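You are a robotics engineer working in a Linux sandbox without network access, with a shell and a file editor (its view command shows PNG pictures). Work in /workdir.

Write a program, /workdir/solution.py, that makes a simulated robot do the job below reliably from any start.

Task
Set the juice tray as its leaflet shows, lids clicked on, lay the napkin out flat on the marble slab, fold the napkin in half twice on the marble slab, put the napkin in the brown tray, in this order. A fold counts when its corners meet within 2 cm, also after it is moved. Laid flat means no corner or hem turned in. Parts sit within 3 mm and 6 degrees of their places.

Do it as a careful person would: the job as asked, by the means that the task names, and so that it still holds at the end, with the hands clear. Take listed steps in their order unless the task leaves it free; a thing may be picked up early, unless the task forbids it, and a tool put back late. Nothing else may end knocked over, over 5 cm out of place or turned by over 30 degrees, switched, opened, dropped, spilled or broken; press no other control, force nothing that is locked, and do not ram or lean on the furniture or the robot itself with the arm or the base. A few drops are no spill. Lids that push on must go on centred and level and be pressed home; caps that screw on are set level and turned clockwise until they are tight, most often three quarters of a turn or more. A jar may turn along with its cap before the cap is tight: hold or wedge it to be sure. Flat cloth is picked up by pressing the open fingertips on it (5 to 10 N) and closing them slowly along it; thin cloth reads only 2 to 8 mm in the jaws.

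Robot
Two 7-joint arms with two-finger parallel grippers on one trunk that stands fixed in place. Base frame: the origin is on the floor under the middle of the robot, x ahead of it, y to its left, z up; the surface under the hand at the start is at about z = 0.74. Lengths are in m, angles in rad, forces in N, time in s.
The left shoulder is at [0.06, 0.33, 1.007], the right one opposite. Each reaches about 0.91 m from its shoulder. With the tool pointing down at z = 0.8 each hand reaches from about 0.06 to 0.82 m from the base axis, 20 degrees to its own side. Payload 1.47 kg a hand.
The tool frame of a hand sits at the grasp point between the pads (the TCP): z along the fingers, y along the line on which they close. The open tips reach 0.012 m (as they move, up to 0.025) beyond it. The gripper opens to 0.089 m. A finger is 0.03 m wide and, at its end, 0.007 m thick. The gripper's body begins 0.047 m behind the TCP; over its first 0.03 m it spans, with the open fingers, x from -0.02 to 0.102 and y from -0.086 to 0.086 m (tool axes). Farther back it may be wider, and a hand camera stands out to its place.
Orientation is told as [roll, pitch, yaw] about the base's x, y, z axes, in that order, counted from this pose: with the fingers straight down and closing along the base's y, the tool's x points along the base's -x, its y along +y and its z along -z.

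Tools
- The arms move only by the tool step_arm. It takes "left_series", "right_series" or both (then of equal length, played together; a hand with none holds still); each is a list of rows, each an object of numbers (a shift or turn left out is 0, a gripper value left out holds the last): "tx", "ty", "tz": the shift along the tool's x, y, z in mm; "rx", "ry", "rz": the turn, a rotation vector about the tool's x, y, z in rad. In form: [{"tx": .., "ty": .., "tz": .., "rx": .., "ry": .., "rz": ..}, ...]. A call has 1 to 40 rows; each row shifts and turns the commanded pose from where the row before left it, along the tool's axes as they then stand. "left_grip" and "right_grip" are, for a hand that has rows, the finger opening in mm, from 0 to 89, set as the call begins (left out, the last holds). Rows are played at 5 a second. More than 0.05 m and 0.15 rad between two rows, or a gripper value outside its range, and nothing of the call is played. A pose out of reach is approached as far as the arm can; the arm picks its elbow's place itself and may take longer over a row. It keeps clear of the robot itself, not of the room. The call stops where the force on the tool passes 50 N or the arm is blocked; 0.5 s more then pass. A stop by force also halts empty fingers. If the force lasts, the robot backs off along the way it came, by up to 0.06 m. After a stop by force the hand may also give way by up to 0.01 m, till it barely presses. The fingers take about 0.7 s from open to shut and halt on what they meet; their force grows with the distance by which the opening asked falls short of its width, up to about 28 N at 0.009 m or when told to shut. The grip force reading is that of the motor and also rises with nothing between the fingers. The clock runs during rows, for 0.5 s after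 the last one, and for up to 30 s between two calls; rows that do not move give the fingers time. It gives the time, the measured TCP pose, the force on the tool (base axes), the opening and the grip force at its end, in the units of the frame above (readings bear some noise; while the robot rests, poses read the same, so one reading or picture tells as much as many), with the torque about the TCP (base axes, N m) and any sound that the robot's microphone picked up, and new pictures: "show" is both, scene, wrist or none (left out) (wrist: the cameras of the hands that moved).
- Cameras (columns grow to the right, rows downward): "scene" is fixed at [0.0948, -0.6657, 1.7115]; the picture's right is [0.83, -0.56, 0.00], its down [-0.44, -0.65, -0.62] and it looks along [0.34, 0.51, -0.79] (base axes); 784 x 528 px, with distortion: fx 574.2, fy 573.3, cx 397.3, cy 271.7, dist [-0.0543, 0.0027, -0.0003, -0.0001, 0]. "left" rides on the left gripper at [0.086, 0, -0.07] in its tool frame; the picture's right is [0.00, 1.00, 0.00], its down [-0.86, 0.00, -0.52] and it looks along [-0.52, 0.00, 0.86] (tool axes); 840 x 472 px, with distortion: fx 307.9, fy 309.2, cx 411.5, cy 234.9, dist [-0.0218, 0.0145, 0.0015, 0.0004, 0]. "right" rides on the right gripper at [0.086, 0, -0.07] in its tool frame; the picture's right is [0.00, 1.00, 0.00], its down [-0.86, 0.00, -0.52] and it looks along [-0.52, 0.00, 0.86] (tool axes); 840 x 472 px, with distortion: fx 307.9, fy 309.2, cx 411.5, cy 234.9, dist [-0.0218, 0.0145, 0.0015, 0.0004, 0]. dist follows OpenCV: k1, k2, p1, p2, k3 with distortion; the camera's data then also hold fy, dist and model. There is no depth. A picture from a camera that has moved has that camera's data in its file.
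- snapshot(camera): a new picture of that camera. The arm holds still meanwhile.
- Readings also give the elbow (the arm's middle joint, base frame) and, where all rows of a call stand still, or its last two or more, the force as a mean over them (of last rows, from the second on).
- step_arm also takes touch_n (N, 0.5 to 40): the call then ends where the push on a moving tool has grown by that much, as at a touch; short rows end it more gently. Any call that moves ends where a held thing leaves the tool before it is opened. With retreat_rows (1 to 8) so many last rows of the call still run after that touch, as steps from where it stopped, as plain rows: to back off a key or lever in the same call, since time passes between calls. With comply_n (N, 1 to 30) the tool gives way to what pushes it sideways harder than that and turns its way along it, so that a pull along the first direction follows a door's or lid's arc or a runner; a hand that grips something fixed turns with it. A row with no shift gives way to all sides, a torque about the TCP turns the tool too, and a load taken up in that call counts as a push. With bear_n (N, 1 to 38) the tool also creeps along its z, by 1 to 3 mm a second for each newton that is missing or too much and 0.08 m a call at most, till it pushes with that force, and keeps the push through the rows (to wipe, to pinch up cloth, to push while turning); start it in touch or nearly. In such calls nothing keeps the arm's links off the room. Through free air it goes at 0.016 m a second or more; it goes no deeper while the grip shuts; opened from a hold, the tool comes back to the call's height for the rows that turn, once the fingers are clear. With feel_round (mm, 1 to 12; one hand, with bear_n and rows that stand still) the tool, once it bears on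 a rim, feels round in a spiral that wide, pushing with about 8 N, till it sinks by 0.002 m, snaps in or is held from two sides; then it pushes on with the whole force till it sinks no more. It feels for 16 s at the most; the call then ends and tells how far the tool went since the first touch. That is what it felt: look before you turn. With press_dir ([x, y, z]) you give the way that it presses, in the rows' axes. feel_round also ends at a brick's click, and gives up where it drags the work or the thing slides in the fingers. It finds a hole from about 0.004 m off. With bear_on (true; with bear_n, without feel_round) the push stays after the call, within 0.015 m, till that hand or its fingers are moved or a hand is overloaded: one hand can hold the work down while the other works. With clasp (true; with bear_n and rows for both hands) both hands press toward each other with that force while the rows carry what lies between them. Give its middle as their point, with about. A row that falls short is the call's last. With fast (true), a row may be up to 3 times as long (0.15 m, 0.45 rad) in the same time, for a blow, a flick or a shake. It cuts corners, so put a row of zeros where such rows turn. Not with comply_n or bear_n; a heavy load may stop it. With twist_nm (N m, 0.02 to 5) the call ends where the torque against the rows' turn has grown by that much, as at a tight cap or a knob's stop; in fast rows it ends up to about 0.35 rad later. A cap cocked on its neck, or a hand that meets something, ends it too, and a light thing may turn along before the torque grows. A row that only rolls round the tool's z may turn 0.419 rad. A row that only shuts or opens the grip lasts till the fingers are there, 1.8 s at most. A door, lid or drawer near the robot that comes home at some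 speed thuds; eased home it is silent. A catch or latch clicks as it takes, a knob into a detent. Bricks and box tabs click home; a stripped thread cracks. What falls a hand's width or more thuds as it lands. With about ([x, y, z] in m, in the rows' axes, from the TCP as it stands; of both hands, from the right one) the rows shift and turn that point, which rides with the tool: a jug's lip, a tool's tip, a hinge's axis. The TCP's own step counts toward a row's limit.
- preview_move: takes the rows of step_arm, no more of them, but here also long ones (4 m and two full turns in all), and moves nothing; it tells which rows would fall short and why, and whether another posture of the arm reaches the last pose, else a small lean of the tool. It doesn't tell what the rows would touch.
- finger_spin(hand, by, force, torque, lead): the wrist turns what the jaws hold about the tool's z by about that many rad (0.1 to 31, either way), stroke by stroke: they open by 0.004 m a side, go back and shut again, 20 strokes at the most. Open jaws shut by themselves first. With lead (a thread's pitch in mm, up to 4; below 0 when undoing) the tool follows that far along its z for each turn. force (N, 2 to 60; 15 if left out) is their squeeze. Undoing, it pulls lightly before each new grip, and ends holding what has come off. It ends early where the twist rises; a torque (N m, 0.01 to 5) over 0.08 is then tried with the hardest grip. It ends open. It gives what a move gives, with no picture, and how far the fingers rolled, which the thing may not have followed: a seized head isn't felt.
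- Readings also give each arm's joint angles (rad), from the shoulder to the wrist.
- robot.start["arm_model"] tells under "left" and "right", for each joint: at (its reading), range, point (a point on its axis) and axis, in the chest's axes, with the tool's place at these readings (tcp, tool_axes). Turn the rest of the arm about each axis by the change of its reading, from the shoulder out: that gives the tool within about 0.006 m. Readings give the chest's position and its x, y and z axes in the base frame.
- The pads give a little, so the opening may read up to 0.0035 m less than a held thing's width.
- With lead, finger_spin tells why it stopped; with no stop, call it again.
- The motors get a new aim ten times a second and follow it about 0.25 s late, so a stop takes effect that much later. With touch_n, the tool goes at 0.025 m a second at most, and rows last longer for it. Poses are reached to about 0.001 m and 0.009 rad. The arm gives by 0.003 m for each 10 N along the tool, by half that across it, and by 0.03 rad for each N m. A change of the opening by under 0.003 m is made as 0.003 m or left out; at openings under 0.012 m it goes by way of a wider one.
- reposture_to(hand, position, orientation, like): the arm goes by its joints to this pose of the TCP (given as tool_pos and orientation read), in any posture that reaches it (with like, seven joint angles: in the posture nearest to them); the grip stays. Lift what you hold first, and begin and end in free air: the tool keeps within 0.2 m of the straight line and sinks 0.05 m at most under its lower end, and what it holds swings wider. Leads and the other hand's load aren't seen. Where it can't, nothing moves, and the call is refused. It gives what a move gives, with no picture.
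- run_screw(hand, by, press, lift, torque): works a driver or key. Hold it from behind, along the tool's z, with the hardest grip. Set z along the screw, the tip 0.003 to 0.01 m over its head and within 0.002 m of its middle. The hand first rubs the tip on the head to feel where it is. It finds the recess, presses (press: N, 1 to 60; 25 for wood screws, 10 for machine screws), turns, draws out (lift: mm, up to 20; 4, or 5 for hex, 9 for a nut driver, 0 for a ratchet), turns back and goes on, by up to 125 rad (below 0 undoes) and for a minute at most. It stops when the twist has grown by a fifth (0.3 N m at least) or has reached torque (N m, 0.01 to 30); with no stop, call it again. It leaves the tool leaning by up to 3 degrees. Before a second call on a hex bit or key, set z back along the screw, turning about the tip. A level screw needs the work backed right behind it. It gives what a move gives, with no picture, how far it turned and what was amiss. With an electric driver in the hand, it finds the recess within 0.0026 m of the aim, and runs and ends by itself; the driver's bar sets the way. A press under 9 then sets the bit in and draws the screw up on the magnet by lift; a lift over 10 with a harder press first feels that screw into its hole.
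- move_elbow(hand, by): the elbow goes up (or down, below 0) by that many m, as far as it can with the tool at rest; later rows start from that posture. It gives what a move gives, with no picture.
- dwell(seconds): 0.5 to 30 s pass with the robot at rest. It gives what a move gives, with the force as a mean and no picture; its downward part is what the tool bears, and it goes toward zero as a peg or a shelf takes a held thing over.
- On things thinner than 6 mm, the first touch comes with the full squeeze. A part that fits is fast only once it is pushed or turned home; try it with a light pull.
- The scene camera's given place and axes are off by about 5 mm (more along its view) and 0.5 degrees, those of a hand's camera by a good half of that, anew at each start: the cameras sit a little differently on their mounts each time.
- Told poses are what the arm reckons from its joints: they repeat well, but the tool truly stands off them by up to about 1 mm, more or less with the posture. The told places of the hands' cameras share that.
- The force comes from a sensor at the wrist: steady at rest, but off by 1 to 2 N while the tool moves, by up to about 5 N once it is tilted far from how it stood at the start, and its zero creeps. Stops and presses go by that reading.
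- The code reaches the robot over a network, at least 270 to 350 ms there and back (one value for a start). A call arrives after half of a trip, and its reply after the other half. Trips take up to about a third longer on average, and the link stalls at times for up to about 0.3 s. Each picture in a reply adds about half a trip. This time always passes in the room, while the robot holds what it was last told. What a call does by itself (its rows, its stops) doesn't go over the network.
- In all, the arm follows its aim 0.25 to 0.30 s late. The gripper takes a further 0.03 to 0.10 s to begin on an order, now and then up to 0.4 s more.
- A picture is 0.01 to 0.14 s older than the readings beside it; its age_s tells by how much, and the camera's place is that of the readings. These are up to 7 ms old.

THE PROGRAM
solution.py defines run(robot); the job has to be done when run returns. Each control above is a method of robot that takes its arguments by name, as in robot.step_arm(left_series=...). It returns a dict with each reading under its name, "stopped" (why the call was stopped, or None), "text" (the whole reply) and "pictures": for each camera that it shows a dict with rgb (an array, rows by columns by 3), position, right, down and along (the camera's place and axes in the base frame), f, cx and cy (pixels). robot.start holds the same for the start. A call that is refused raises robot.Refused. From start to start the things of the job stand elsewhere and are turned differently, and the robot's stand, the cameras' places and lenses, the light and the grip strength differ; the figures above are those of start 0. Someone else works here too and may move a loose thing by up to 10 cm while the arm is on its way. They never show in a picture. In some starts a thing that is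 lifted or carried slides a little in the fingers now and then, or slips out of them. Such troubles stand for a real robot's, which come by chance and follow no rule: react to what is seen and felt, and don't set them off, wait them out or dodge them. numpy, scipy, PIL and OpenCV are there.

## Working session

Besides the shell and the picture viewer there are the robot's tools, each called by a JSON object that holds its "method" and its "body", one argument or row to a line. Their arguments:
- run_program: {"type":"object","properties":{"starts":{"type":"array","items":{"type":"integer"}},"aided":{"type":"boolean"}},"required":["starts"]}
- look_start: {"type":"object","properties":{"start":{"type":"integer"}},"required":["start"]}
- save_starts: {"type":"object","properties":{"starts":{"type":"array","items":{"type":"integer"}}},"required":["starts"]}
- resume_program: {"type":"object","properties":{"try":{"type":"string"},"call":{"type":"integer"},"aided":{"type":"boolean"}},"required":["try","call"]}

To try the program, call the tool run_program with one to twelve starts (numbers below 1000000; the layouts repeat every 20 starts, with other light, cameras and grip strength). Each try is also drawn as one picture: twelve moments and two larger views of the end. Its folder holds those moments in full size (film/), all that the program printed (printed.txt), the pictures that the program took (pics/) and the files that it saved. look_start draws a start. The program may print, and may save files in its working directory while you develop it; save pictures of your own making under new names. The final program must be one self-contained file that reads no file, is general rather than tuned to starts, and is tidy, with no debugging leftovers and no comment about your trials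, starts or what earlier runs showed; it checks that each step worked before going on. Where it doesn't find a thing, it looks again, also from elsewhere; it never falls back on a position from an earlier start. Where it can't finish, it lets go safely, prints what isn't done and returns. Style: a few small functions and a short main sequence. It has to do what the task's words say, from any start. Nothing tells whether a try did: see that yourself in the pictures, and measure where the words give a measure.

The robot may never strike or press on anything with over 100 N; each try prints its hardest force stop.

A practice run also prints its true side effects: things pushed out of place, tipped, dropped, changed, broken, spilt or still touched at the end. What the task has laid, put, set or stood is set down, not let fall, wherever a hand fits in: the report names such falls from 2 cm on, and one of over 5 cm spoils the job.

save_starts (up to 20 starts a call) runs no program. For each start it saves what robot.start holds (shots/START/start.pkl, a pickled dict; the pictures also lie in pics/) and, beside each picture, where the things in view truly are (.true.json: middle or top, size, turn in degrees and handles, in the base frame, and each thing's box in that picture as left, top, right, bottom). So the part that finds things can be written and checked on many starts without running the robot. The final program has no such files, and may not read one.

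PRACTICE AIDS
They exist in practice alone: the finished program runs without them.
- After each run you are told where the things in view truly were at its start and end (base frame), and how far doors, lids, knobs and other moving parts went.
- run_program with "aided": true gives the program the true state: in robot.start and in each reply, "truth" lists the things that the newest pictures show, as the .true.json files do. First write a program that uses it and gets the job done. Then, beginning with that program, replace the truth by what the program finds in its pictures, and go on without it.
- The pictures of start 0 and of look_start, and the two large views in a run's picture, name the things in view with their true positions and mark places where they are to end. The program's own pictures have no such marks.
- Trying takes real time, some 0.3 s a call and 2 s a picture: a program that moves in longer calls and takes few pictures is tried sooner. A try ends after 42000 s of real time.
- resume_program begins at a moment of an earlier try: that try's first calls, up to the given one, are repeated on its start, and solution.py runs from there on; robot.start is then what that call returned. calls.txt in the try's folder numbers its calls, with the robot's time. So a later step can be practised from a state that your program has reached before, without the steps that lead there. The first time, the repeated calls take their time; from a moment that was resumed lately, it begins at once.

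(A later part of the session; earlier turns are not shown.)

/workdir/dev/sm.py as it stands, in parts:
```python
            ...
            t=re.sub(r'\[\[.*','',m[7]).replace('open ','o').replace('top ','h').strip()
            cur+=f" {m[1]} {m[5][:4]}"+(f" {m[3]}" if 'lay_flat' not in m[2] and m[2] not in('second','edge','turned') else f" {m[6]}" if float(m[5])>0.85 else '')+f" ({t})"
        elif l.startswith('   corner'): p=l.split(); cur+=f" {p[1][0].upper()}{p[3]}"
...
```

{"method": "run_program", "body": {
  "starts": [0,2,3,6,8,9,11,13,14,16,17,18],
  "aided": true
}}

```text
start 0: the program ran to its end; ended at 316 s after 133 calls; force stops 0; side effects: none; picture: runs/047_start0/film.png
truly, at the start (base frame, m): white spice shaker middle [0.586, -0.488, 0.767], turned -118.0 degrees; green juice cup middle [0.37, -0.088, 0.782], turned 124.0 degrees; steel straw middle [0.481, -0.467, 0.82], turned -89.0 degrees; orange juice cup middle [0.328, -0.184, 0.782], turned -84.0 degrees; steel straw middle [0.525, -0.466, 0.82], turned -89.0 degrees; green cup lid middle [0.36, -0.432, 0.754], turned -97.0 degrees; orange cup lid middle [0.386, -0.344, 0.754], turned 5.0 degrees; napkin middle [0.685, 0.177, 0.759], its own corners [[0.785, 0.207, 0.744], [0.773, 0.114, 0.741], [0.644, 0.035, 0.741], [0.612, 0.262, 0.741]], 40% lying open; marble slab top [0.465, 0.125, 0.74], turned -90.0 degrees; brown tray top [0.545, -0.185, 0.746], turned -90.0 degrees; clear shot beaker middle [0.355, -0.607, 0.767], turned -90.0 degrees; clear juicing bowl middle [0.38, -0.75, 0.767], turned -90.0 degrees; black pulp beaker middle [0.355, -0.522, 0.767], turned -90.0 degrees; orange shaft seal middle [0.455, -0.635, 0.746], turned -90.0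 degrees; green froth sieve middle [0.44, -0.555, 0.752], turned -90.0 degrees; white wiper cage middle [0.37, -0.905, 0.771], turned -70.0 degrees
truly, at the end (base frame, m): white spice shaker middle [0.586, -0.488, 0.767], turned -118.0 degrees; green juice cup middle [0.37, -0.088, 0.782], turned 124.0 degrees; steel straw middle [0.481, -0.467, 0.82], turned -89.0 degrees; orange juice cup middle [0.328, -0.184, 0.782], turned -84.0 degrees; steel straw middle [0.525, -0.466, 0.82], turned -89.0 degrees; green cup lid middle [0.36, -0.432, 0.754], turned -97.0 degrees; orange cup lid middle [0.386, -0.344, 0.754], turned 5.0 degrees; napkin middle [0.546, -0.186, 0.752], its own corners [[0.611, -0.252, 0.747], [0.607, -0.241, 0.747], [0.608, -0.231, 0.747], [0.609, -0.248, 0.748]], 26% lying open; brown tray top [0.545, -0.185, 0.746], turned -90.0 degrees; brown tray middle [0.545, -0.24, 0.751], turned -90.0 degrees; leaflet middle [0.806, -0.286, 0.873], turned -89.0 degrees; steel straw holder middle [0.503, -0.467, 0.762], turned -89.0 degrees; black pulp beaker middle [0.355, -0.522, 0.767], turned -90.0 degrees; green pusher middle [0.52, -0.56, 0.781], turned -90.0 degrees; green froth sieve middle [0.44, -0.555, 0.752], turned -90.0 degrees; clear shot beaker middle [0.355, -0.607, 0.767], turned -90.0 degrees

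start 2: the program ran to its end; ended at 355 s after 171 calls; force stops 0; side effects: none; picture: runs/047_start2/film.png
truly, at the start (base frame, m): white spice shaker middle [0.531, -0.29, 0.767], turned -88.0 degrees; green juice cup middle [0.402, -0.131, 0.782], turned -83.0 degrees; steel straw middle [0.618, -0.294, 0.82], turned -103.0 degrees; orange juice cup middle [0.4, 0.089, 0.783], turned -121.0 degrees; steel straw middle [0.661, -0.303, 0.82], turned -103.0 degrees; green cup lid middle [0.428, -0.217, 0.754], turned -95.0 degrees; orange cup lid middle [0.401, -0.297, 0.754], turned 176.0 degrees; napkin middle [0.708, 0.332, 0.756], its own corners [[0.807, 0.376, 0.754], [0.805, 0.294, 0.744], [0.66, 0.182, 0.764], [0.615, 0.416, 0.741]], 44% lying open; marble slab top [0.515, 0.275, 0.74], turned -90.0 degrees; brown tray top [0.595, -0.035, 0.746], turned -90.0 degrees; clear juicing bowl middle [0.43, -0.6, 0.767], turned -90.0 degrees; white wiper cage middle [0.42, -0.755, 0.771], turned -70.0 degrees; clear shot beaker middle [0.405, -0.457, 0.767], turned -90.0 degrees; orange shaft seal middle [0.505, -0.485, 0.746], turned -90.0 degrees; black pulp beaker middle [0.405, -0.372, 0.767], turned -90.0 degrees; red juicer base middle [0.615, -0.635, 0.805], turned -90.0 degrees
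truly, at the end (base frame, m): white spice shaker middle [0.531, -0.29, 0.767], turned -88.0 degrees; green juice cup middle [0.402, -0.131, 0.782], turned -83.0 degrees; steel straw middle [0.618, -0.294, 0.82], turned -103.0 degrees; orange juice cup middle [0.393, 0.084, 0.783], turned -122.0 degrees; steel straw middle [0.661, -0.303, 0.82], turned -103.0 degrees; green cup lid middle [0.428, -0.217, 0.754], turned -95.0 degrees; orange cup lid middle [0.401, -0.297, 0.754], turned 176.0 degrees; napkin middle [0.432, 0.35, 0.748], its own corners [[0.525, 0.383, 0.742], [0.513, 0.38, 0.741], [0.423, 0.333, 0.741], [0.374, 0.456, 0.741]], 34% lying open; marble slab top [0.515, 0.275, 0.74], turned -90.0 degrees; brown tray top [0.595, -0.035, 0.746], turned -90.0 degrees; black pulp beaker middle [0.405, -0.372, 0.767], turned -90.0 degrees; brown tray middle [0.595, -0.09, 0.751], turned -90.0 degrees; green froth sieve middle [0.49, -0.405, 0.752], turned -90.0 degrees; clear shot beaker middle [0.405, -0.457, 0.767], turned -90.0 degrees; green pusher middle [0.57, -0.41, 0.781], turned -90.0 degrees; steel straw holder middle [0.64, -0.299, 0.762], turned -103.0 degrees

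start 3: the program ran to its end; ended at 218 s after 100 calls; force stops 0; side effects: none; picture: runs/047_start3/film.png
truly, at the start (base frame, m): white spice shaker middle [0.444, -0.357, 0.767], turned -85.0 degrees; green juice cup middle [0.329, 0.044, 0.783], turned 0.0 degrees; steel straw middle [0.551, -0.393, 0.82], turned -77.0 degrees; orange juice cup middle [0.312, -0.068, 0.782], turned 84.0 degrees; steel straw middle [0.594, -0.383, 0.82], turned -77.0 degrees; green cup lid middle [0.319, -0.308, 0.754], turned 128.0 degrees; orange cup lid middle [0.317, -0.189, 0.754], turned -129.0 degrees; napkin middle [0.658, 0.247, 0.754], its own corners [[0.72, 0.298, 0.768], [0.772, 0.245, 0.742], [0.665, 0.106, 0.776], [0.551, 0.286, 0.749]], 39% lying open; marble slab top [0.415, 0.225, 0.74], turned -90.0 degrees; brown tray top [0.495, -0.085, 0.746], turned -90.0 degrees; brown tray middle [0.495, -0.14, 0.751], turned -90.0 degrees; green pusher middle [0.47, -0.46, 0.781], turned -90.0 degrees; black pulp beaker middle [0.305, -0.422, 0.767], turned -90.0 degrees; steel straw holder middle [0.573, -0.388, 0.762], turned -77.0 degrees; green froth sieve middle [0.39, -0.455, 0.752], turned -90.0 degrees; leaflet middle [0.754, -0.033, 0.873], turned -89.0 degrees
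truly, at the end (base frame, m): white spice shaker middle [0.444, -0.357, 0.767], turned -85.0 degrees; green juice cup middle [0.329, 0.044, 0.783], turned 0.0 degrees; steel straw middle [0.551, -0.393, 0.82], turned -77.0 degrees; orange juice cup middle [0.312, -0.068, 0.782], turned 84.0 degrees; steel straw middle [0.594, -0.383, 0.82], turned -77.0 degrees; green cup lid middle [0.319, -0.308, 0.754], turned 128.0 degrees; orange cup lid middle [0.317, -0.189, 0.754], turned -129.0 degrees; napkin middle [0.367, 0.261, 0.749], its own corners [[0.474, 0.27, 0.741], [0.432, 0.214, 0.747], [0.338, 0.13, 0.741], [0.339, 0.265, 0.741]], 37% lying open; marble slab top [0.415, 0.225, 0.74], turned -90.0 degrees; brown tray top [0.495, -0.085, 0.746], turned -90.0 degrees; brown tray middle [0.495, -0.14, 0.751], turned -90.0 degrees; black pulp beaker middle [0.305, -0.422, 0.767], turned -90.0 degrees; green pusher middle [0.47, -0.46, 0.781], turned -90.0 degrees; green froth sieve middle [0.39, -0.455, 0.752], turned -90.0 degrees; steel straw holder middle [0.573, -0.388, 0.762], turned -77.0 degrees; clear shot beaker middle [0.305, -0.507, 0.767], turned -90.0 degrees

start 6: the program ran to its end; ended at 235 s after 105 calls; force stops 0; side effects: none; picture: runs/047_start6/film.png
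truly, at the start (base frame, m): white spice shaker middle [0.387, -0.349, 0.767], turned -137.0 degrees; green juice cup middle [0.298, 0.041, 0.783], turned 108.0 degrees; steel straw middle [0.494, -0.344, 0.82], turned -109.0 degrees; orange juice cup middle [0.289, -0.081, 0.782], turned -117.0 degrees; steel straw middle [0.536, -0.358, 0.82], turned -109.0 degrees; green cup lid middle [0.294, -0.329, 0.754], turned -140.0 degrees; orange cup lid middle [0.327, -0.218, 0.754], turned 178.0 degrees; napkin middle [0.586, 0.253, 0.759], its own corners [[0.686, 0.294, 0.741], [0.66, 0.211, 0.741], [0.531, 0.123, 0.742], [0.516, 0.345, 0.741]], 35% lying open; marble slab top [0.415, 0.225, 0.74], turned -90.0 degrees; brown tray top [0.495, -0.085, 0.746], turned -90.0 degrees; steel straw holder middle [0.515, -0.351, 0.762], turned -109.0 degrees; leaflet middle [0.763, -0.162, 0.873], turned -101.0 degrees; brown tray middle [0.495, -0.14, 0.751], turned -90.0 degrees; green pusher middle [0.47, -0.46, 0.781], turned -90.0 degrees; red feed hopper middle [0.565, -0.475, 0.76], turned -90.0 degrees
truly, at the end (base frame, m): white spice shaker middle [0.387, -0.349, 0.767], turned -137.0 degrees; green juice cup middle [0.298, 0.041, 0.783], turned 108.0 degrees; steel straw middle [0.494, -0.344, 0.82], turned -109.0 degrees; orange juice cup middle [0.289, -0.081, 0.782], turned -117.0 degrees; steel straw middle [0.536, -0.358, 0.82], turned -109.0 degrees; green cup lid middle [0.294, -0.329, 0.754], turned -140.0 degrees; orange cup lid middle [0.327, -0.218, 0.754], turned 178.0 degrees; napkin middle [0.364, 0.306, 0.75], its own corners [[0.449, 0.338, 0.744], [0.448, 0.332, 0.741], [0.322, 0.296, 0.741], [0.312, 0.412, 0.741]], 32% lying open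; marble slab top [0.415, 0.225, 0.74], turned -90.0 degrees; brown tray top [0.495, -0.085, 0.746], turned -90.0 degrees; brown tray middle [0.495, -0.14, 0.751], turned -90.0 degrees; black pulp beaker middle [0.305, -0.422, 0.767], turned -90.0 degrees; steel straw holder middle [0.515, -0.351, 0.762], turned -109.0 degrees; green pusher middle [0.47, -0.46, 0.781], turned -90.0 degrees; green froth sieve middle [0.39, -0.455, 0.752], turned -90.0 degrees; clear shot beaker middle [0.305, -0.507, 0.767], turned -90.0 degrees

start 8: the program ran to its end; ended at 222 s after 100 calls; force stops 0; side effects: none; picture: runs/047_start8/film.png
truly, at the start (base frame, m): white spice shaker middle [0.615, -0.302, 0.767], turned -12.0 degrees; green juice cup middle [0.361, -0.009, 0.782], turned 137.0 degrees; steel straw middle [0.512, -0.303, 0.82], turned -102.0 degrees; orange juice cup middle [0.327, -0.109, 0.782], turned -176.0 degrees; steel straw middle [0.555, -0.312, 0.82], turned -102.0 degrees; green cup lid middle [0.323, -0.262, 0.754], turned 59.0 degrees; orange cup lid middle [0.434, -0.326, 0.754], turned -9.0 degrees; napkin middle [0.651, 0.337, 0.755], its own corners [[0.705, 0.415, 0.751], [0.761, 0.356, 0.741], [0.705, 0.202, 0.741], [0.531, 0.348, 0.741]], 41% lying open; marble slab top [0.465, 0.275, 0.74], turned -90.0 degrees; brown tray top [0.545, -0.035, 0.746], turned -90.0 degrees; black pulp beaker middle [0.355, -0.372, 0.767], turned -90.0 degrees; steel straw holder middle [0.534, -0.308, 0.762], turned -102.0 degrees; green froth sieve middle [0.44, -0.405, 0.752], turned -90.0 degrees; green pusher middle [0.52, -0.41, 0.781], turned -90.0 degrees; brown tray middle [0.545, -0.09, 0.751], turned -90.0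 degrees; clear shot beaker middle [0.355, -0.457, 0.767], turned -90.0 degrees
truly, at the end (base frame, m): white spice shaker middle [0.615, -0.302, 0.767], turned -12.0 degrees; green juice cup middle [0.361, -0.009, 0.782], turned 137.0 degrees; steel straw middle [0.512, -0.303, 0.82], turned -102.0 degrees; orange juice cup middle [0.327, -0.109, 0.782], turned -176.0 degrees; steel straw middle [0.555, -0.312, 0.82], turned -102.0 degrees; green cup lid middle [0.323, -0.262, 0.754], turned 59.0 degrees; orange cup lid middle [0.434, -0.326, 0.754], turned -9.0 degrees; napkin middle [0.396, 0.351, 0.751], its own corners [[0.484, 0.385, 0.742], [0.487, 0.372, 0.741], [0.385, 0.33, 0.741], [0.336, 0.459, 0.741]], 33% lying open; marble slab top [0.465, 0.275, 0.74], turned -90.0 degrees; brown tray top [0.545, -0.035, 0.746], turned -90.0 degrees; black pulp beaker middle [0.355, -0.372, 0.767], turned -90.0 degrees; brown tray middle [0.545, -0.09, 0.751], turned -90.0 degrees; steel straw holder middle [0.534, -0.308, 0.762], turned -102.0 degrees; green froth sieve middle [0.44, -0.405, 0.752], turned -90.0 degrees; green pusher middle [0.52, -0.41, 0.781], turned -90.0 degrees; clear shot beaker middle [0.355, -0.457, 0.767], turned -90.0 degrees

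start 9: the program ran to its end; ended at 247 s after 109 calls; force stops 0; side effects: none; picture: runs/047_start9/film.png
truly, at the start (base frame, m): white spice shaker middle [0.299, -0.192, 0.767], turned -48.0 degrees; green juice cup middle [0.357, 0.044, 0.783], turned 18.0 degrees; steel straw middle [0.559, -0.375, 0.82], turned -76.0 degrees; orange juice cup middle [0.331, -0.077, 0.782], turned -60.0 degrees; steel straw middle [0.602, -0.364, 0.82], turned -76.0 degrees; green cup lid middle [0.387, -0.289, 0.754], turned -159.0 degrees; orange cup lid middle [0.374, -0.182, 0.754], turned -102.0 degrees; napkin middle [0.702, 0.231, 0.756], its own corners [[0.776, 0.314, 0.741], [0.8, 0.232, 0.741], [0.72, 0.097, 0.747], [0.593, 0.261, 0.742]], 33% lying open; marble slab top [0.465, 0.225, 0.74], turned -90.0 degrees; brown tray top [0.545, -0.085, 0.746], turned -90.0 degrees; brown tray middle [0.545, -0.14, 0.751], turned -90.0 degrees; steel straw holder middle [0.581, -0.369, 0.762], turned -76.0 degrees; green pusher middle [0.52, -0.46, 0.781], turned -90.0 degrees; black pulp beaker middle [0.355, -0.422, 0.767], turned -90.0 degrees; green froth sieve middle [0.44, -0.455, 0.752], turned -90.0 degrees; red feed hopper middle [0.615, -0.475, 0.76], turned -90.0 degrees
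truly, at the end (base frame, m): white spice shaker middle [0.299, -0.192, 0.767], turned -48.0 degrees; green juice cup middle [0.357, 0.044, 0.783], turned 18.0 degrees; orange juice cup middle [0.331, -0.077, 0.782], turned -60.0 degrees; green cup lid middle [0.387, -0.289, 0.754], turned -159.0 degrees; orange cup lid middle [0.374, -0.182, 0.754], turned -102.0 degrees; napkin middle [0.384, 0.303, 0.751], its own corners [[0.479, 0.33, 0.741], [0.42, 0.341, 0.743], [0.362, 0.292, 0.741], [0.345, 0.413, 0.741]], 32% lying open; marble slab top [0.465, 0.225, 0.74], turned -90.0 degrees; brown tray top [0.545, -0.085, 0.746], turned -90.0 degrees; black pulp beaker middle [0.355, -0.422, 0.767], turned -90.0 degrees; brown tray middle [0.545, -0.14, 0.751], turned -90.0 degrees; green froth sieve middle [0.44, -0.455, 0.752], turned -90.0 degrees; clear shot beaker middle [0.355, -0.507, 0.767], turned -90.0 degrees

start 11: the program ran to its end; ended at 459 s after 195 calls; force stops 0; side effects: none; picture: runs/047_start11/film.png
truly, at the start (base frame, m): white spice shaker middle [0.728, -0.39, 0.767], turned -52.0 degrees; green juice cup middle [0.361, -0.05, 0.782], turned -85.0 degrees; steel straw middle [0.497, -0.417, 0.82], turned -94.0 degrees; orange juice cup middle [0.378, -0.154, 0.782], turned 97.0 degrees; steel straw middle [0.541, -0.419, 0.82], turned -94.0 degrees; green cup lid middle [0.378, -0.333, 0.754], turned 15.0 degrees; orange cup lid middle [0.353, -0.236, 0.754], turned 167.0 degrees; napkin middle [0.641, 0.227, 0.759], its own corners [[0.735, 0.262, 0.742], [0.711, 0.163, 0.741], [0.564, 0.111, 0.784], [0.581, 0.319, 0.741]], 38% lying open; marble slab top [0.465, 0.175, 0.74], turned -90.0 degrees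; brown tray top [0.545, -0.135, 0.746], turned -90.0 degrees; brown tray middle [0.545, -0.19, 0.751], turned -90.0 degrees; steel straw holder middle [0.519, -0.418, 0.762], turned -94.0 degrees; black pulp beaker middle [0.355, -0.472, 0.767], turned -90.0 degrees; green pusher middle [0.52, -0.51, 0.781], turned -90.0 degrees; green froth sieve middle [0.44, -0.505, 0.752], turned -90.0 degrees
truly, at the end (base frame, m): white spice shaker middle [0.728, -0.39, 0.767], turned -52.0 degrees; green juice cup middle [0.361, -0.05, 0.782], turned -85.0 degrees; steel straw middle [0.497, -0.417, 0.82], turned -94.0 degrees; orange juice cup middle [0.378, -0.154, 0.782], turned 97.0 degrees; steel straw middle [0.541, -0.419, 0.82], turned -94.0 degrees; green cup lid middle [0.378, -0.333, 0.754], turned 15.0 degrees; orange cup lid middle [0.353, -0.236, 0.754], turned 167.0 degrees; napkin middle [0.545, -0.136, 0.754], its own corners [[0.597, -0.181, 0.746], [0.603, -0.204, 0.756], [0.604, -0.202, 0.75], [0.602, -0.192, 0.749]], 26% lying open; marble slab top [0.465, 0.175, 0.74], turned -90.0 degrees; brown tray top [0.545, -0.135, 0.746], turned -90.0 degrees; brown tray middle [0.545, -0.19, 0.751], turned -90.0 degrees; steel straw holder middle [0.519, -0.418, 0.762], turned -94.0 degrees; black pulp beaker middle [0.355, -0.472, 0.767], turned -90.0 degrees; green pusher middle [0.52, -0.51, 0.781], turned -90.0 degrees; leaflet middle [0.857, -0.104, 0.873], turned -91.0 degrees; red feed hopper middle [0.615, -0.525, 0.76], turned -90.0 degrees

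start 13: the program ran to its end; ended at 209 s after 96 calls; force stops 0; side effects: none; picture: runs/047_start13/film.png
truly, at the start (base frame, m): white spice shaker middle [0.44, -0.41, 0.767], turned -24.0 degrees; green juice cup middle [0.353, -0.019, 0.783], turned 37.0 degrees; steel straw middle [0.564, -0.398, 0.82], turned -103.0 degrees; orange juice cup middle [0.343, -0.107, 0.782], turned -97.0 degrees; steel straw middle [0.606, -0.408, 0.82], turned -103.0 degrees; green cup lid middle [0.344, -0.377, 0.754], turned -13.0 degrees; orange cup lid middle [0.351, -0.26, 0.754], turned -86.0 degrees; napkin middle [0.664, 0.198, 0.757], its own corners [[0.756, 0.261, 0.744], [0.77, 0.177, 0.747], [0.667, 0.067, 0.777], [0.562, 0.25, 0.741]], 37% lying open; marble slab top [0.465, 0.175, 0.74], turned -90.0 degrees; brown tray top [0.545, -0.135, 0.746], turned -90.0 degrees; brown tray middle [0.545, -0.19, 0.751], turned -90.0 degrees; steel straw holder middle [0.585, -0.403, 0.762], turned -103.0 degrees; black pulp beaker middle [0.355, -0.472, 0.767], turned -90.0 degrees; green pusher middle [0.52, -0.51, 0.781], turned -90.0 degrees; green froth sieve middle [0.44, -0.505, 0.752], turned -90.0 degrees; leaflet middle [0.812, -0.191, 0.873], turned -85.0 degrees
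truly, at the end (base frame, m): white spice shaker middle [0.44, -0.41, 0.767], turned -24.0 degrees; green juice cup middle [0.383, -0.042, 0.782], turned 45.0 degrees; steel straw middle [0.564, -0.398, 0.82], turned -103.0 degrees; orange juice cup middle [0.343, -0.107, 0.782], turned -97.0 degrees; steel straw middle [0.606, -0.408, 0.82], turned -103.0 degrees; green cup lid middle [0.344, -0.377, 0.754], turned -13.0 degrees; orange cup lid middle [0.351, -0.26, 0.754], turned -86.0 degrees; napkin middle [0.425, 0.176, 0.744], its own corners [[0.474, 0.325, 0.741], [0.497, 0.05, 0.741], [0.486, 0.033, 0.741], [0.481, 0.305, 0.741]], 49% lying open; marble slab top [0.465, 0.175, 0.74], turned -90.0 degrees; brown tray top [0.545, -0.135, 0.746], turned -90.0 degrees; black pulp beaker middle [0.355, -0.472, 0.767], turned -90.0 degrees; brown tray middle [0.545, -0.19, 0.751], turned -90.0 degrees; green froth sieve middle [0.44, -0.505, 0.752], turned -90.0 degrees; green pusher middle [0.52, -0.51, 0.781], turned -90.0 degrees; steel straw holder middle [0.585, -0.403, 0.762], turned -103.0 degrees; clear shot beaker middle [0.355, -0.557, 0.767], turned -90.0 degrees

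start 14: the program ran to its end; ended at 319 s after 134 calls; force stops 0; side effects: none; picture: runs/047_start14/film.png
truly, at the start (base frame, m): white spice shaker middle [0.311, -0.286, 0.767], turned 95.0 degrees; green juice cup middle [0.276, 0.044, 0.782], turned 133.0 degrees; steel straw middle [0.489, -0.339, 0.82], turned -71.0 degrees; orange juice cup middle [0.262, -0.05, 0.782], turned -130.0 degrees; steel straw middle [0.531, -0.325, 0.82], turned -71.0 degrees; green cup lid middle [0.217, -0.261, 0.754], turned -123.0 degrees; orange cup lid middle [0.267, -0.149, 0.754], turned -83.0 degrees; napkin middle [0.585, 0.291, 0.755], its own corners [[0.648, 0.351, 0.779], [0.697, 0.286, 0.741], [0.615, 0.174, 0.766], [0.469, 0.331, 0.741]], 41% lying open; marble slab top [0.365, 0.275, 0.74], turned -90.0 degrees; brown tray top [0.445, -0.035, 0.746], turned -90.0 degrees; leaflet middle [0.723, -0.054, 0.873], turned -81.0 degrees; steel straw holder middle [0.51, -0.332, 0.762], turned -71.0 degrees; brown tray middle [0.445, -0.09, 0.751], turned -90.0 degrees; red feed hopper middle [0.515, -0.425, 0.76], turned -90.0 degrees; green pusher middle [0.42, -0.41, 0.781], turned -90.0 degrees; green froth sieve middle [0.34, -0.405, 0.752], turned -90.0 degrees
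truly, at the end (base frame, m): white spice shaker middle [0.311, -0.286, 0.767], turned 95.0 degrees; green juice cup middle [0.276, 0.044, 0.782], turned 133.0 degrees; steel straw middle [0.489, -0.339, 0.82], turned -71.0 degrees; orange juice cup middle [0.262, -0.05, 0.782], turned -130.0 degrees; steel straw middle [0.531, -0.325, 0.82], turned -71.0 degrees; green cup lid middle [0.217, -0.261, 0.754], turned -123.0 degrees; orange cup lid middle [0.267, -0.149, 0.754], turned -83.0 degrees; napkin middle [0.442, -0.034, 0.756], its own corners [[0.505, -0.104, 0.747], [0.496, -0.091, 0.747], [0.498, -0.072, 0.747], [0.5, -0.104, 0.748]], 25% lying open; marble slab top [0.365, 0.275, 0.74], turned -90.0 degrees; brown tray top [0.445, -0.035, 0.746], turned -90.0 degrees; brown tray middle [0.445, -0.09, 0.751], turned -90.0 degrees; leaflet middle [0.723, -0.054, 0.873], turned -81.0 degrees; black pulp beaker middle [0.255, -0.372, 0.767], turned -90.0 degrees; green pusher middle [0.42, -0.41, 0.781], turned -90.0 degrees; steel straw holder middle [0.51, -0.332, 0.762], turned -71.0 degrees; green froth sieve middle [0.34, -0.405, 0.752], turned -90.0 degrees

start 16: the program ran to its end; ended at 293 s after 124 calls; force stops 0; side effects: none; picture: runs/047_start16/film.png
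truly, at the start (base frame, m): white spice shaker middle [0.44, -0.212, 0.767], turned -19.0 degrees; green juice cup middle [0.398, 0.044, 0.783], turned -109.0 degrees; steel straw middle [0.576, -0.383, 0.82], turned -86.0 degrees; orange juice cup middle [0.415, -0.127, 0.782], turned -101.0 degrees; steel straw middle [0.62, -0.38, 0.82], turned -86.0 degrees; green cup lid middle [0.423, -0.334, 0.754], turned -159.0 degrees; orange cup lid middle [0.371, -0.208, 0.754], turned -172.0 degrees; napkin middle [0.693, 0.266, 0.758], its own corners [[0.789, 0.308, 0.741], [0.781, 0.22, 0.744], [0.692, 0.14, 0.769], [0.598, 0.315, 0.741]], 34% lying open; marble slab top [0.515, 0.225, 0.74], turned -90.0 degrees; brown tray top [0.595, -0.085, 0.746], turned -90.0 degrees; brown tray middle [0.595, -0.14, 0.751], turned -90.0 degrees; black pulp beaker middle [0.405, -0.422, 0.767], turned -90.0 degrees; steel straw holder middle [0.598, -0.382, 0.762], turned -86.0 degrees; green froth sieve middle [0.49, -0.455, 0.752], turned -90.0 degrees; green pusher middle [0.57, -0.46, 0.781], turned -90.0 degrees; clear shot beaker middle [0.405, -0.507, 0.767], turned -90.0 degrees
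truly, at the end (base frame, m): white spice shaker middle [0.44, -0.212, 0.767], turned -19.0 degrees; green juice cup middle [0.398, 0.044, 0.783], turned -109.0 degrees; steel straw middle [0.576, -0.383, 0.82], turned -86.0 degrees; orange juice cup middle [0.415, -0.127, 0.782], turned -101.0 degrees; steel straw middle [0.62, -0.38, 0.82], turned -86.0 degrees; green cup lid middle [0.423, -0.334, 0.754], turned -159.0 degrees; orange cup lid middle [0.371, -0.208, 0.754], turned -172.0 degrees; napkin middle [0.574, -0.095, 0.766], its own corners [[0.649, -0.125, 0.747], [0.656, -0.143, 0.747], [0.482, -0.09, 0.753], [0.586, -0.021, 0.747]], 25% lying open; marble slab top [0.515, 0.225, 0.74], turned -90.0 degrees; brown tray top [0.595, -0.085, 0.746], turned -90.0 degrees; brown tray middle [0.595, -0.14, 0.751], turned -90.0 degrees; steel straw holder middle [0.598, -0.382, 0.762], turned -86.0 degrees; leaflet middle [0.867, -0.11, 0.873], turned -87.0 degrees; black pulp beaker middle [0.405, -0.422, 0.767], turned -90.0 degrees; green pusher middle [0.57, -0.46, 0.781], turned -90.0 degrees; green froth sieve middle [0.49, -0.455, 0.752], turned -90.0 degrees

start 17: the program ran to its end; ended at 223 s after 103 calls; force stops 0; side effects: none; picture: runs/047_start17/film.png
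truly, at the start (base frame, m): white spice shaker middle [0.563, -0.33, 0.767], turned 88.0 degrees; green juice cup middle [0.329, 0.016, 0.782], turned 157.0 degrees; steel straw middle [0.421, -0.375, 0.82], turned -96.0 degrees; orange juice cup middle [0.291, -0.068, 0.782], turned -90.0 degrees; steel straw middle [0.465, -0.38, 0.82], turned -96.0 degrees; green cup lid middle [0.28, -0.319, 0.754], turned -127.0 degrees; orange cup lid middle [0.292, -0.17, 0.754], turned -81.0 degrees; napkin middle [0.57, 0.245, 0.76], its own corners [[0.656, 0.278, 0.747], [0.656, 0.194, 0.741], [0.536, 0.118, 0.786], [0.477, 0.325, 0.741]], 39% lying open; marble slab top [0.415, 0.225, 0.74], turned -90.0 degrees; brown tray top [0.495, -0.085, 0.746], turned -90.0 degrees; steel straw holder middle [0.443, -0.378, 0.762], turned -96.0 degrees; brown tray middle [0.495, -0.14, 0.751], turned -90.0 degrees; green pusher middle [0.47, -0.46, 0.781], turned -90.0 degrees; green froth sieve middle [0.39, -0.455, 0.752], turned -90.0 degrees; black pulp beaker middle [0.305, -0.422, 0.767], turned -90.0 degrees; red feed hopper middle [0.565, -0.475, 0.76], turned -90.0 degrees
truly, at the end (base frame, m): white spice shaker middle [0.563, -0.33, 0.767], turned 88.0 degrees; green juice cup middle [0.329, 0.016, 0.782], turned 157.0 degrees; steel straw middle [0.421, -0.375, 0.82], turned -96.0 degrees; orange juice cup middle [0.291, -0.068, 0.782], turned -90.0 degrees; steel straw middle [0.465, -0.38, 0.82], turned -96.0 degrees; green cup lid middle [0.28, -0.319, 0.754], turned -127.0 degrees; orange cup lid middle [0.292, -0.17, 0.754], turned -81.0 degrees; napkin middle [0.356, 0.257, 0.75], its own corners [[0.436, 0.226, 0.741], [0.434, 0.218, 0.744], [0.326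, 0.131, 0.741], [0.329, 0.284, 0.741]], 34% lying open; marble slab top [0.415, 0.225, 0.74], turned -90.0 degrees; brown tray top [0.495, -0.085, 0.746], turned -90.0 degrees; brown tray middle [0.495, -0.14, 0.751], turned -90.0 degrees; steel straw holder middle [0.443, -0.378, 0.762], turned -96.0 degrees; black pulp beaker middle [0.305, -0.422, 0.767], turned -90.0 degrees; green pusher middle [0.47, -0.46, 0.781], turned -90.0 degrees; green froth sieve middle [0.39, -0.455, 0.752], turned -90.0 degrees; red feed hopper middle [0.565, -0.475, 0.76], turned -90.0 degrees

start 18: the program ran to its end; ended at 252 s after 113 calls; force stops 0; side effects: none; picture: runs/047_start18/film.png
truly, at the start (base frame, m): white spice shaker middle [0.394, -0.34, 0.767], turned -109.0 degrees; green juice cup middle [0.386, -0.02, 0.782], turned -177.0 degrees; steel straw middle [0.623, -0.357, 0.82], turned -74.0 degrees; orange juice cup middle [0.323, -0.103, 0.782], turned -36.0 degrees; steel straw middle [0.665, -0.344, 0.82], turned -74.0 degrees; green cup lid middle [0.37, -0.275, 0.754], turned -92.0 degrees; orange cup lid middle [0.38, -0.187, 0.754], turned -86.0 degrees; napkin middle [0.673, 0.25, 0.756], its own corners [[0.755, 0.307, 0.764], [0.781, 0.234, 0.741], [0.701, 0.109, 0.746], [0.562, 0.29, 0.741]], 39% lying open; marble slab top [0.465, 0.225, 0.74], turned -90.0 degrees; brown tray top [0.545, -0.085, 0.746], turned -90.0 degrees; clear juicing bowl middle [0.38, -0.65, 0.767], turned -90.0 degrees; clear shot beaker middle [0.355, -0.507, 0.767], turned -90.0 degrees; white wiper cage middle [0.37, -0.805, 0.771], turned -70.0 degrees; orange shaft seal middle [0.455, -0.535, 0.746], turned -90.0 degrees; black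 pulp beaker middle [0.355, -0.422, 0.767], turned -90.0 degrees; green froth sieve middle [0.44, -0.455, 0.752], turned -90.0 degrees
truly, at the end (base frame, m): white spice shaker middle [0.394, -0.34, 0.767], turned -109.0 degrees; green juice cup middle [0.386, -0.02, 0.782], turned -177.0 degrees; steel straw middle [0.623, -0.357, 0.82], turned -74.0 degrees; orange juice cup middle [0.323, -0.103, 0.782], turned -36.0 degrees; steel straw middle [0.665, -0.344, 0.82], turned -74.0 degrees; green cup lid middle [0.37, -0.275, 0.754], turned -92.0 degrees; orange cup lid middle [0.38, -0.187, 0.754], turned -86.0 degrees; napkin middle [0.392, 0.255, 0.748], its own corners [[0.476, 0.226, 0.741], [0.482, 0.224, 0.742], [0.359, 0.13, 0.741], [0.337, 0.253, 0.741]], 35% lying open; marble slab top [0.465, 0.225, 0.74], turned -90.0 degrees; brown tray top [0.545, -0.085, 0.746], turned -90.0 degrees; black pulp beaker middle [0.355, -0.422, 0.767], turned -90.0 degrees; brown tray middle [0.545, -0.14, 0.751], turned -90.0 degrees; green pusher middle [0.52, -0.46, 0.781], turned -90.0 degrees; steel straw holder middle [0.644, -0.35, 0.762], turned -74.0 degrees
```

```bash
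cd /workdir; python dev/sm.py 047 | sed 's/lay_flat//; s/ p[0-9]* \([01]\.[0-9]*\) (o/ (o/g' | cut -c1-260
```

```text
== 0  (o0.4 h61)
  L0.09 (o0.66 h52) R0.1 hang 1.9/1.9 (o0.84 h22)
  p15 0.97 [271,270,264,263] (o0.99 h11)
 fold_once p16 0.49 [137,280] (o0.5 h21 gaps [9,13])
 slide_strip p17 0.48 [138,277] (o0.52 h11 gaps [10,13])
 fold_again scoop l:w1.9,g28 [ 2.1 -2.7  0.5] p18 0.25 [142,141] (o0.27 h24 gap 11)
 slide_packet p19 0.25 [139,140] (o0.26 h20 gap 11) touch 0.4 edge 243.0 true 244.4
 put_in_tray scoop l:w3.2,g28 [ 1.7 -2.7  0.4] p20 0.10 [143,61] (o0.26 h28 gap 21) False [0,-46]
== 2  (o0.44 h57)
  L0.24 (o0.92 h51) R0.64 SLIP p15 0.93 [260,266,253,260] (o0.96 h14)
  (o0.87 h33)
  turn -1.27 (o0.84 h27) L0.15 (o0.89 h57) R0.09 SLIP p19 0.94 [240,262,266,260] (o0.97 h10)
  p20 0.94 [260,264,267,265] (o0.95 h7)
  p21 0.96 [263,269,266,265] (o0.96 h7)
  p22 0.96 [260,269,269,269] (o0.99 h5)
 fold_once p23 0.49 [136,280] (o0.5 h15 gaps [7,16]) -1 0.01
 fold_by_pinc pinch l:w1.9,g28 p24 0.31 [180,191] (o0.34 h46)
== 3  (o0.39 h46)
  L0.21 (o0.84 h56) R0.05 hang 2.0/2.0 p14 0.94 [264,257,264,257] (o0.96 h13)
  p15 0.97 [267,269,264,265] (o1.0 h8)
 fold_once p16 0.49 [137,279] (o0.52 h11 gaps [4,10]) 1 0.0
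 fold_by_pinc pinch l:w2.0,g25 p17 0.35 [222,169] (o0.37 h36)
== 6  (o0.35 h67)
  L0.16 (o0.78 h50) R0.07 hang 2.1/2.1 p15 0.94 [264,260,265,253] (o0.97 h10)
  p16 0.97 [268,267,265,262] (o0.99 h7)
 fold_once p17 0.48 [136,281] (o0.51 h16 gaps [12,13]) -1 0.0
 fold_by_pinc pinch l:w2.1,g28 p18 0.29 [171,189] (o0.32 h47)
== 8  (o0.41 h50)
  L0.28 (o0.71 h58) R0.23 hang 2.0/2.0 p14 0.94 [263,258,267,259] (o0.98 h12)
  p15 0.97 [268,269,267,266] (o0.99 h7)
 fold_once p16 0.49 [138,281] (o0.53 h16 gaps [7,8]) -1 0.0
 fold_by_pinc pinch l:w2.0,g28 p17 0.31 [184,189] (o0.33 h46)
== 9  (o0.33 h63)
  L0.22 (o0.81 h57) R0.07 hang 2.0/2.0 p15 0.93 [264,256,265,255] (o0.97 h15)
  p16 0.97 [269,262,263,267] (o0.99 h9)
 fold_once p17 0.49 [138,280] (o0.52 h15 gaps [6,6]) -1 0.01
 fold_by_pinc pinch l:w2.0,g27 p18 0.30 [152,213] (o0.32 h47)
== 11  (o0.38 h61)
  L0.12 (o0.74 h55) R0.09 hang 1.5/2.1 (o0.81 h35)
  p16 0.89 [268,265,179,277] (o0.93 h16)
  p17 0.89 [268,264,179,277] (o0.92 h16)
  turn -3.07 p18 0.87 [174,282,267,257] (o0.91 h18) L0.12 (o0.85 h57) R0.06 hang 2.1/2.1 p20 0.90 [263,244,266,253] (o0.94 h17)
  p21 0.97 [267,266,267,263] (o1.0 h8)
 fold_once p22 0.48 [135,279] (o0.52 h15 gaps [4,6])
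 slide_strip p23 0.48 [134,277] (o0.51 h13 gaps [5,7])
 fold_again scoop l:w2.1,g28 [ 0.5 -1.1 -0.4] p24 0.24 [140,138] (o0.26 h17 gap 9)
 slide_packet p25 0.24 [138,137] (o0.27 h14 gap 9) touch 2.5 edge 242.0 true 245.5
 put_in_tray scoop l:w3.6,g29 [ 0.6 -1.2 -0.4] p26 0.17 [145,96] (o0.26 h25 gap 26) False [-2,-26]
== 13  (o0.37 h60)
  L0.17 (o0.73 h65) R0.05 hang 2.4/1.9 p15 0.88 [263,255,258,231] (o0.91 h23)
  p16 0.96 [268,267,265,261] (o0.98 h8)
 fold_once p17 0.47 [135,294] (o0.49 h27 gaps [20,21])
== 14  (o0.41 h48)
  L0.11 (o0.73 h57) R0.1 hang 2.0/2.0 p15 0.93 [264,256,266,255] (o0.97 h12)
  p16 0.96 [268,267,265,265] (o0.99 h8)
 fold_once p17 0.48 [136,279] (o0.51 h16 gaps [5,9])
 slide_strip p18 0.48 [136,280] (o0.51 h15 gaps [6,9])
 fold_again scoop l:w2.0,g28 [ 1.4 -1.1  0.6] p19 0.25 [140,138] (o0.27 h16 gap 12)
 slide_packet p20 0.24 [137,136] (o0.27 h13 gap 10) touch 1.7 edge 244.0 true 244.7 !1
 put_in_tray scoop l:w3.6,g28 [ 1.4 -1.4  0.7] p21 0.24 [136,146] (o0.25 h35 gap 33) True [-6,-2] !1
== 16  (o0.34 h55)
  L0.07 (o0.83 h52) R0.08 hang 2.1/2.1 (o0.81 h28)
  p15 0.97 [269,269,263,262] (o0.99 h10)
 fold_once p16 0.49 [138,278] (o0.51 h13 gaps [9,9]) 1 0.01
 fold_by_pinc pinch l:w2.1,g28 p17 0.24 [137,153] (o0.25 h33 gap 39)
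 slide_packet p18 0.23 [135,152] (o0.25 h34 gap 39)
 put_in_tray scoop l:w2.1,g27 [-0.6  1.1  0. ] p19 0.2 [207,106] (o0.25 h63) False [-40,-25]
== 17  (o0.39 h60)
  L0.19 (o0.71 h61) R0.06 hang 1.9/1.9 p15 0.93 [263,254,265,259] (o0.96 h14)
  p16 0.97 [268,267,266,266] (o0.98 h9)
 fold_once p17 0.49 [138,281] (o0.51 h16 gaps [4,7]) 1 0.01
 fold_by_pinc pinch l:w1.9,g28 p18 0.33 [165,217] (o0.34 h37)
== 18  (o0.39 h56)
  L0.38 (o0.7 h58) R0.06 hang 1.5/1.9 p14 0.86 [264,261,247,250] (o0.89 h30)
  p15 0.95 [268,266,266,262] (o0.97 h9)
  p16 0.96 [267,266,267,263] (o0.96 h9)
 fold_once p17 0.49 [137,279] (o0.51 h16 gaps [5,8]) 1 0.0
 fold_by_pinc pinch l:w1.9,g28 p18 0.34 [230,159] (o0.35 h38)
```

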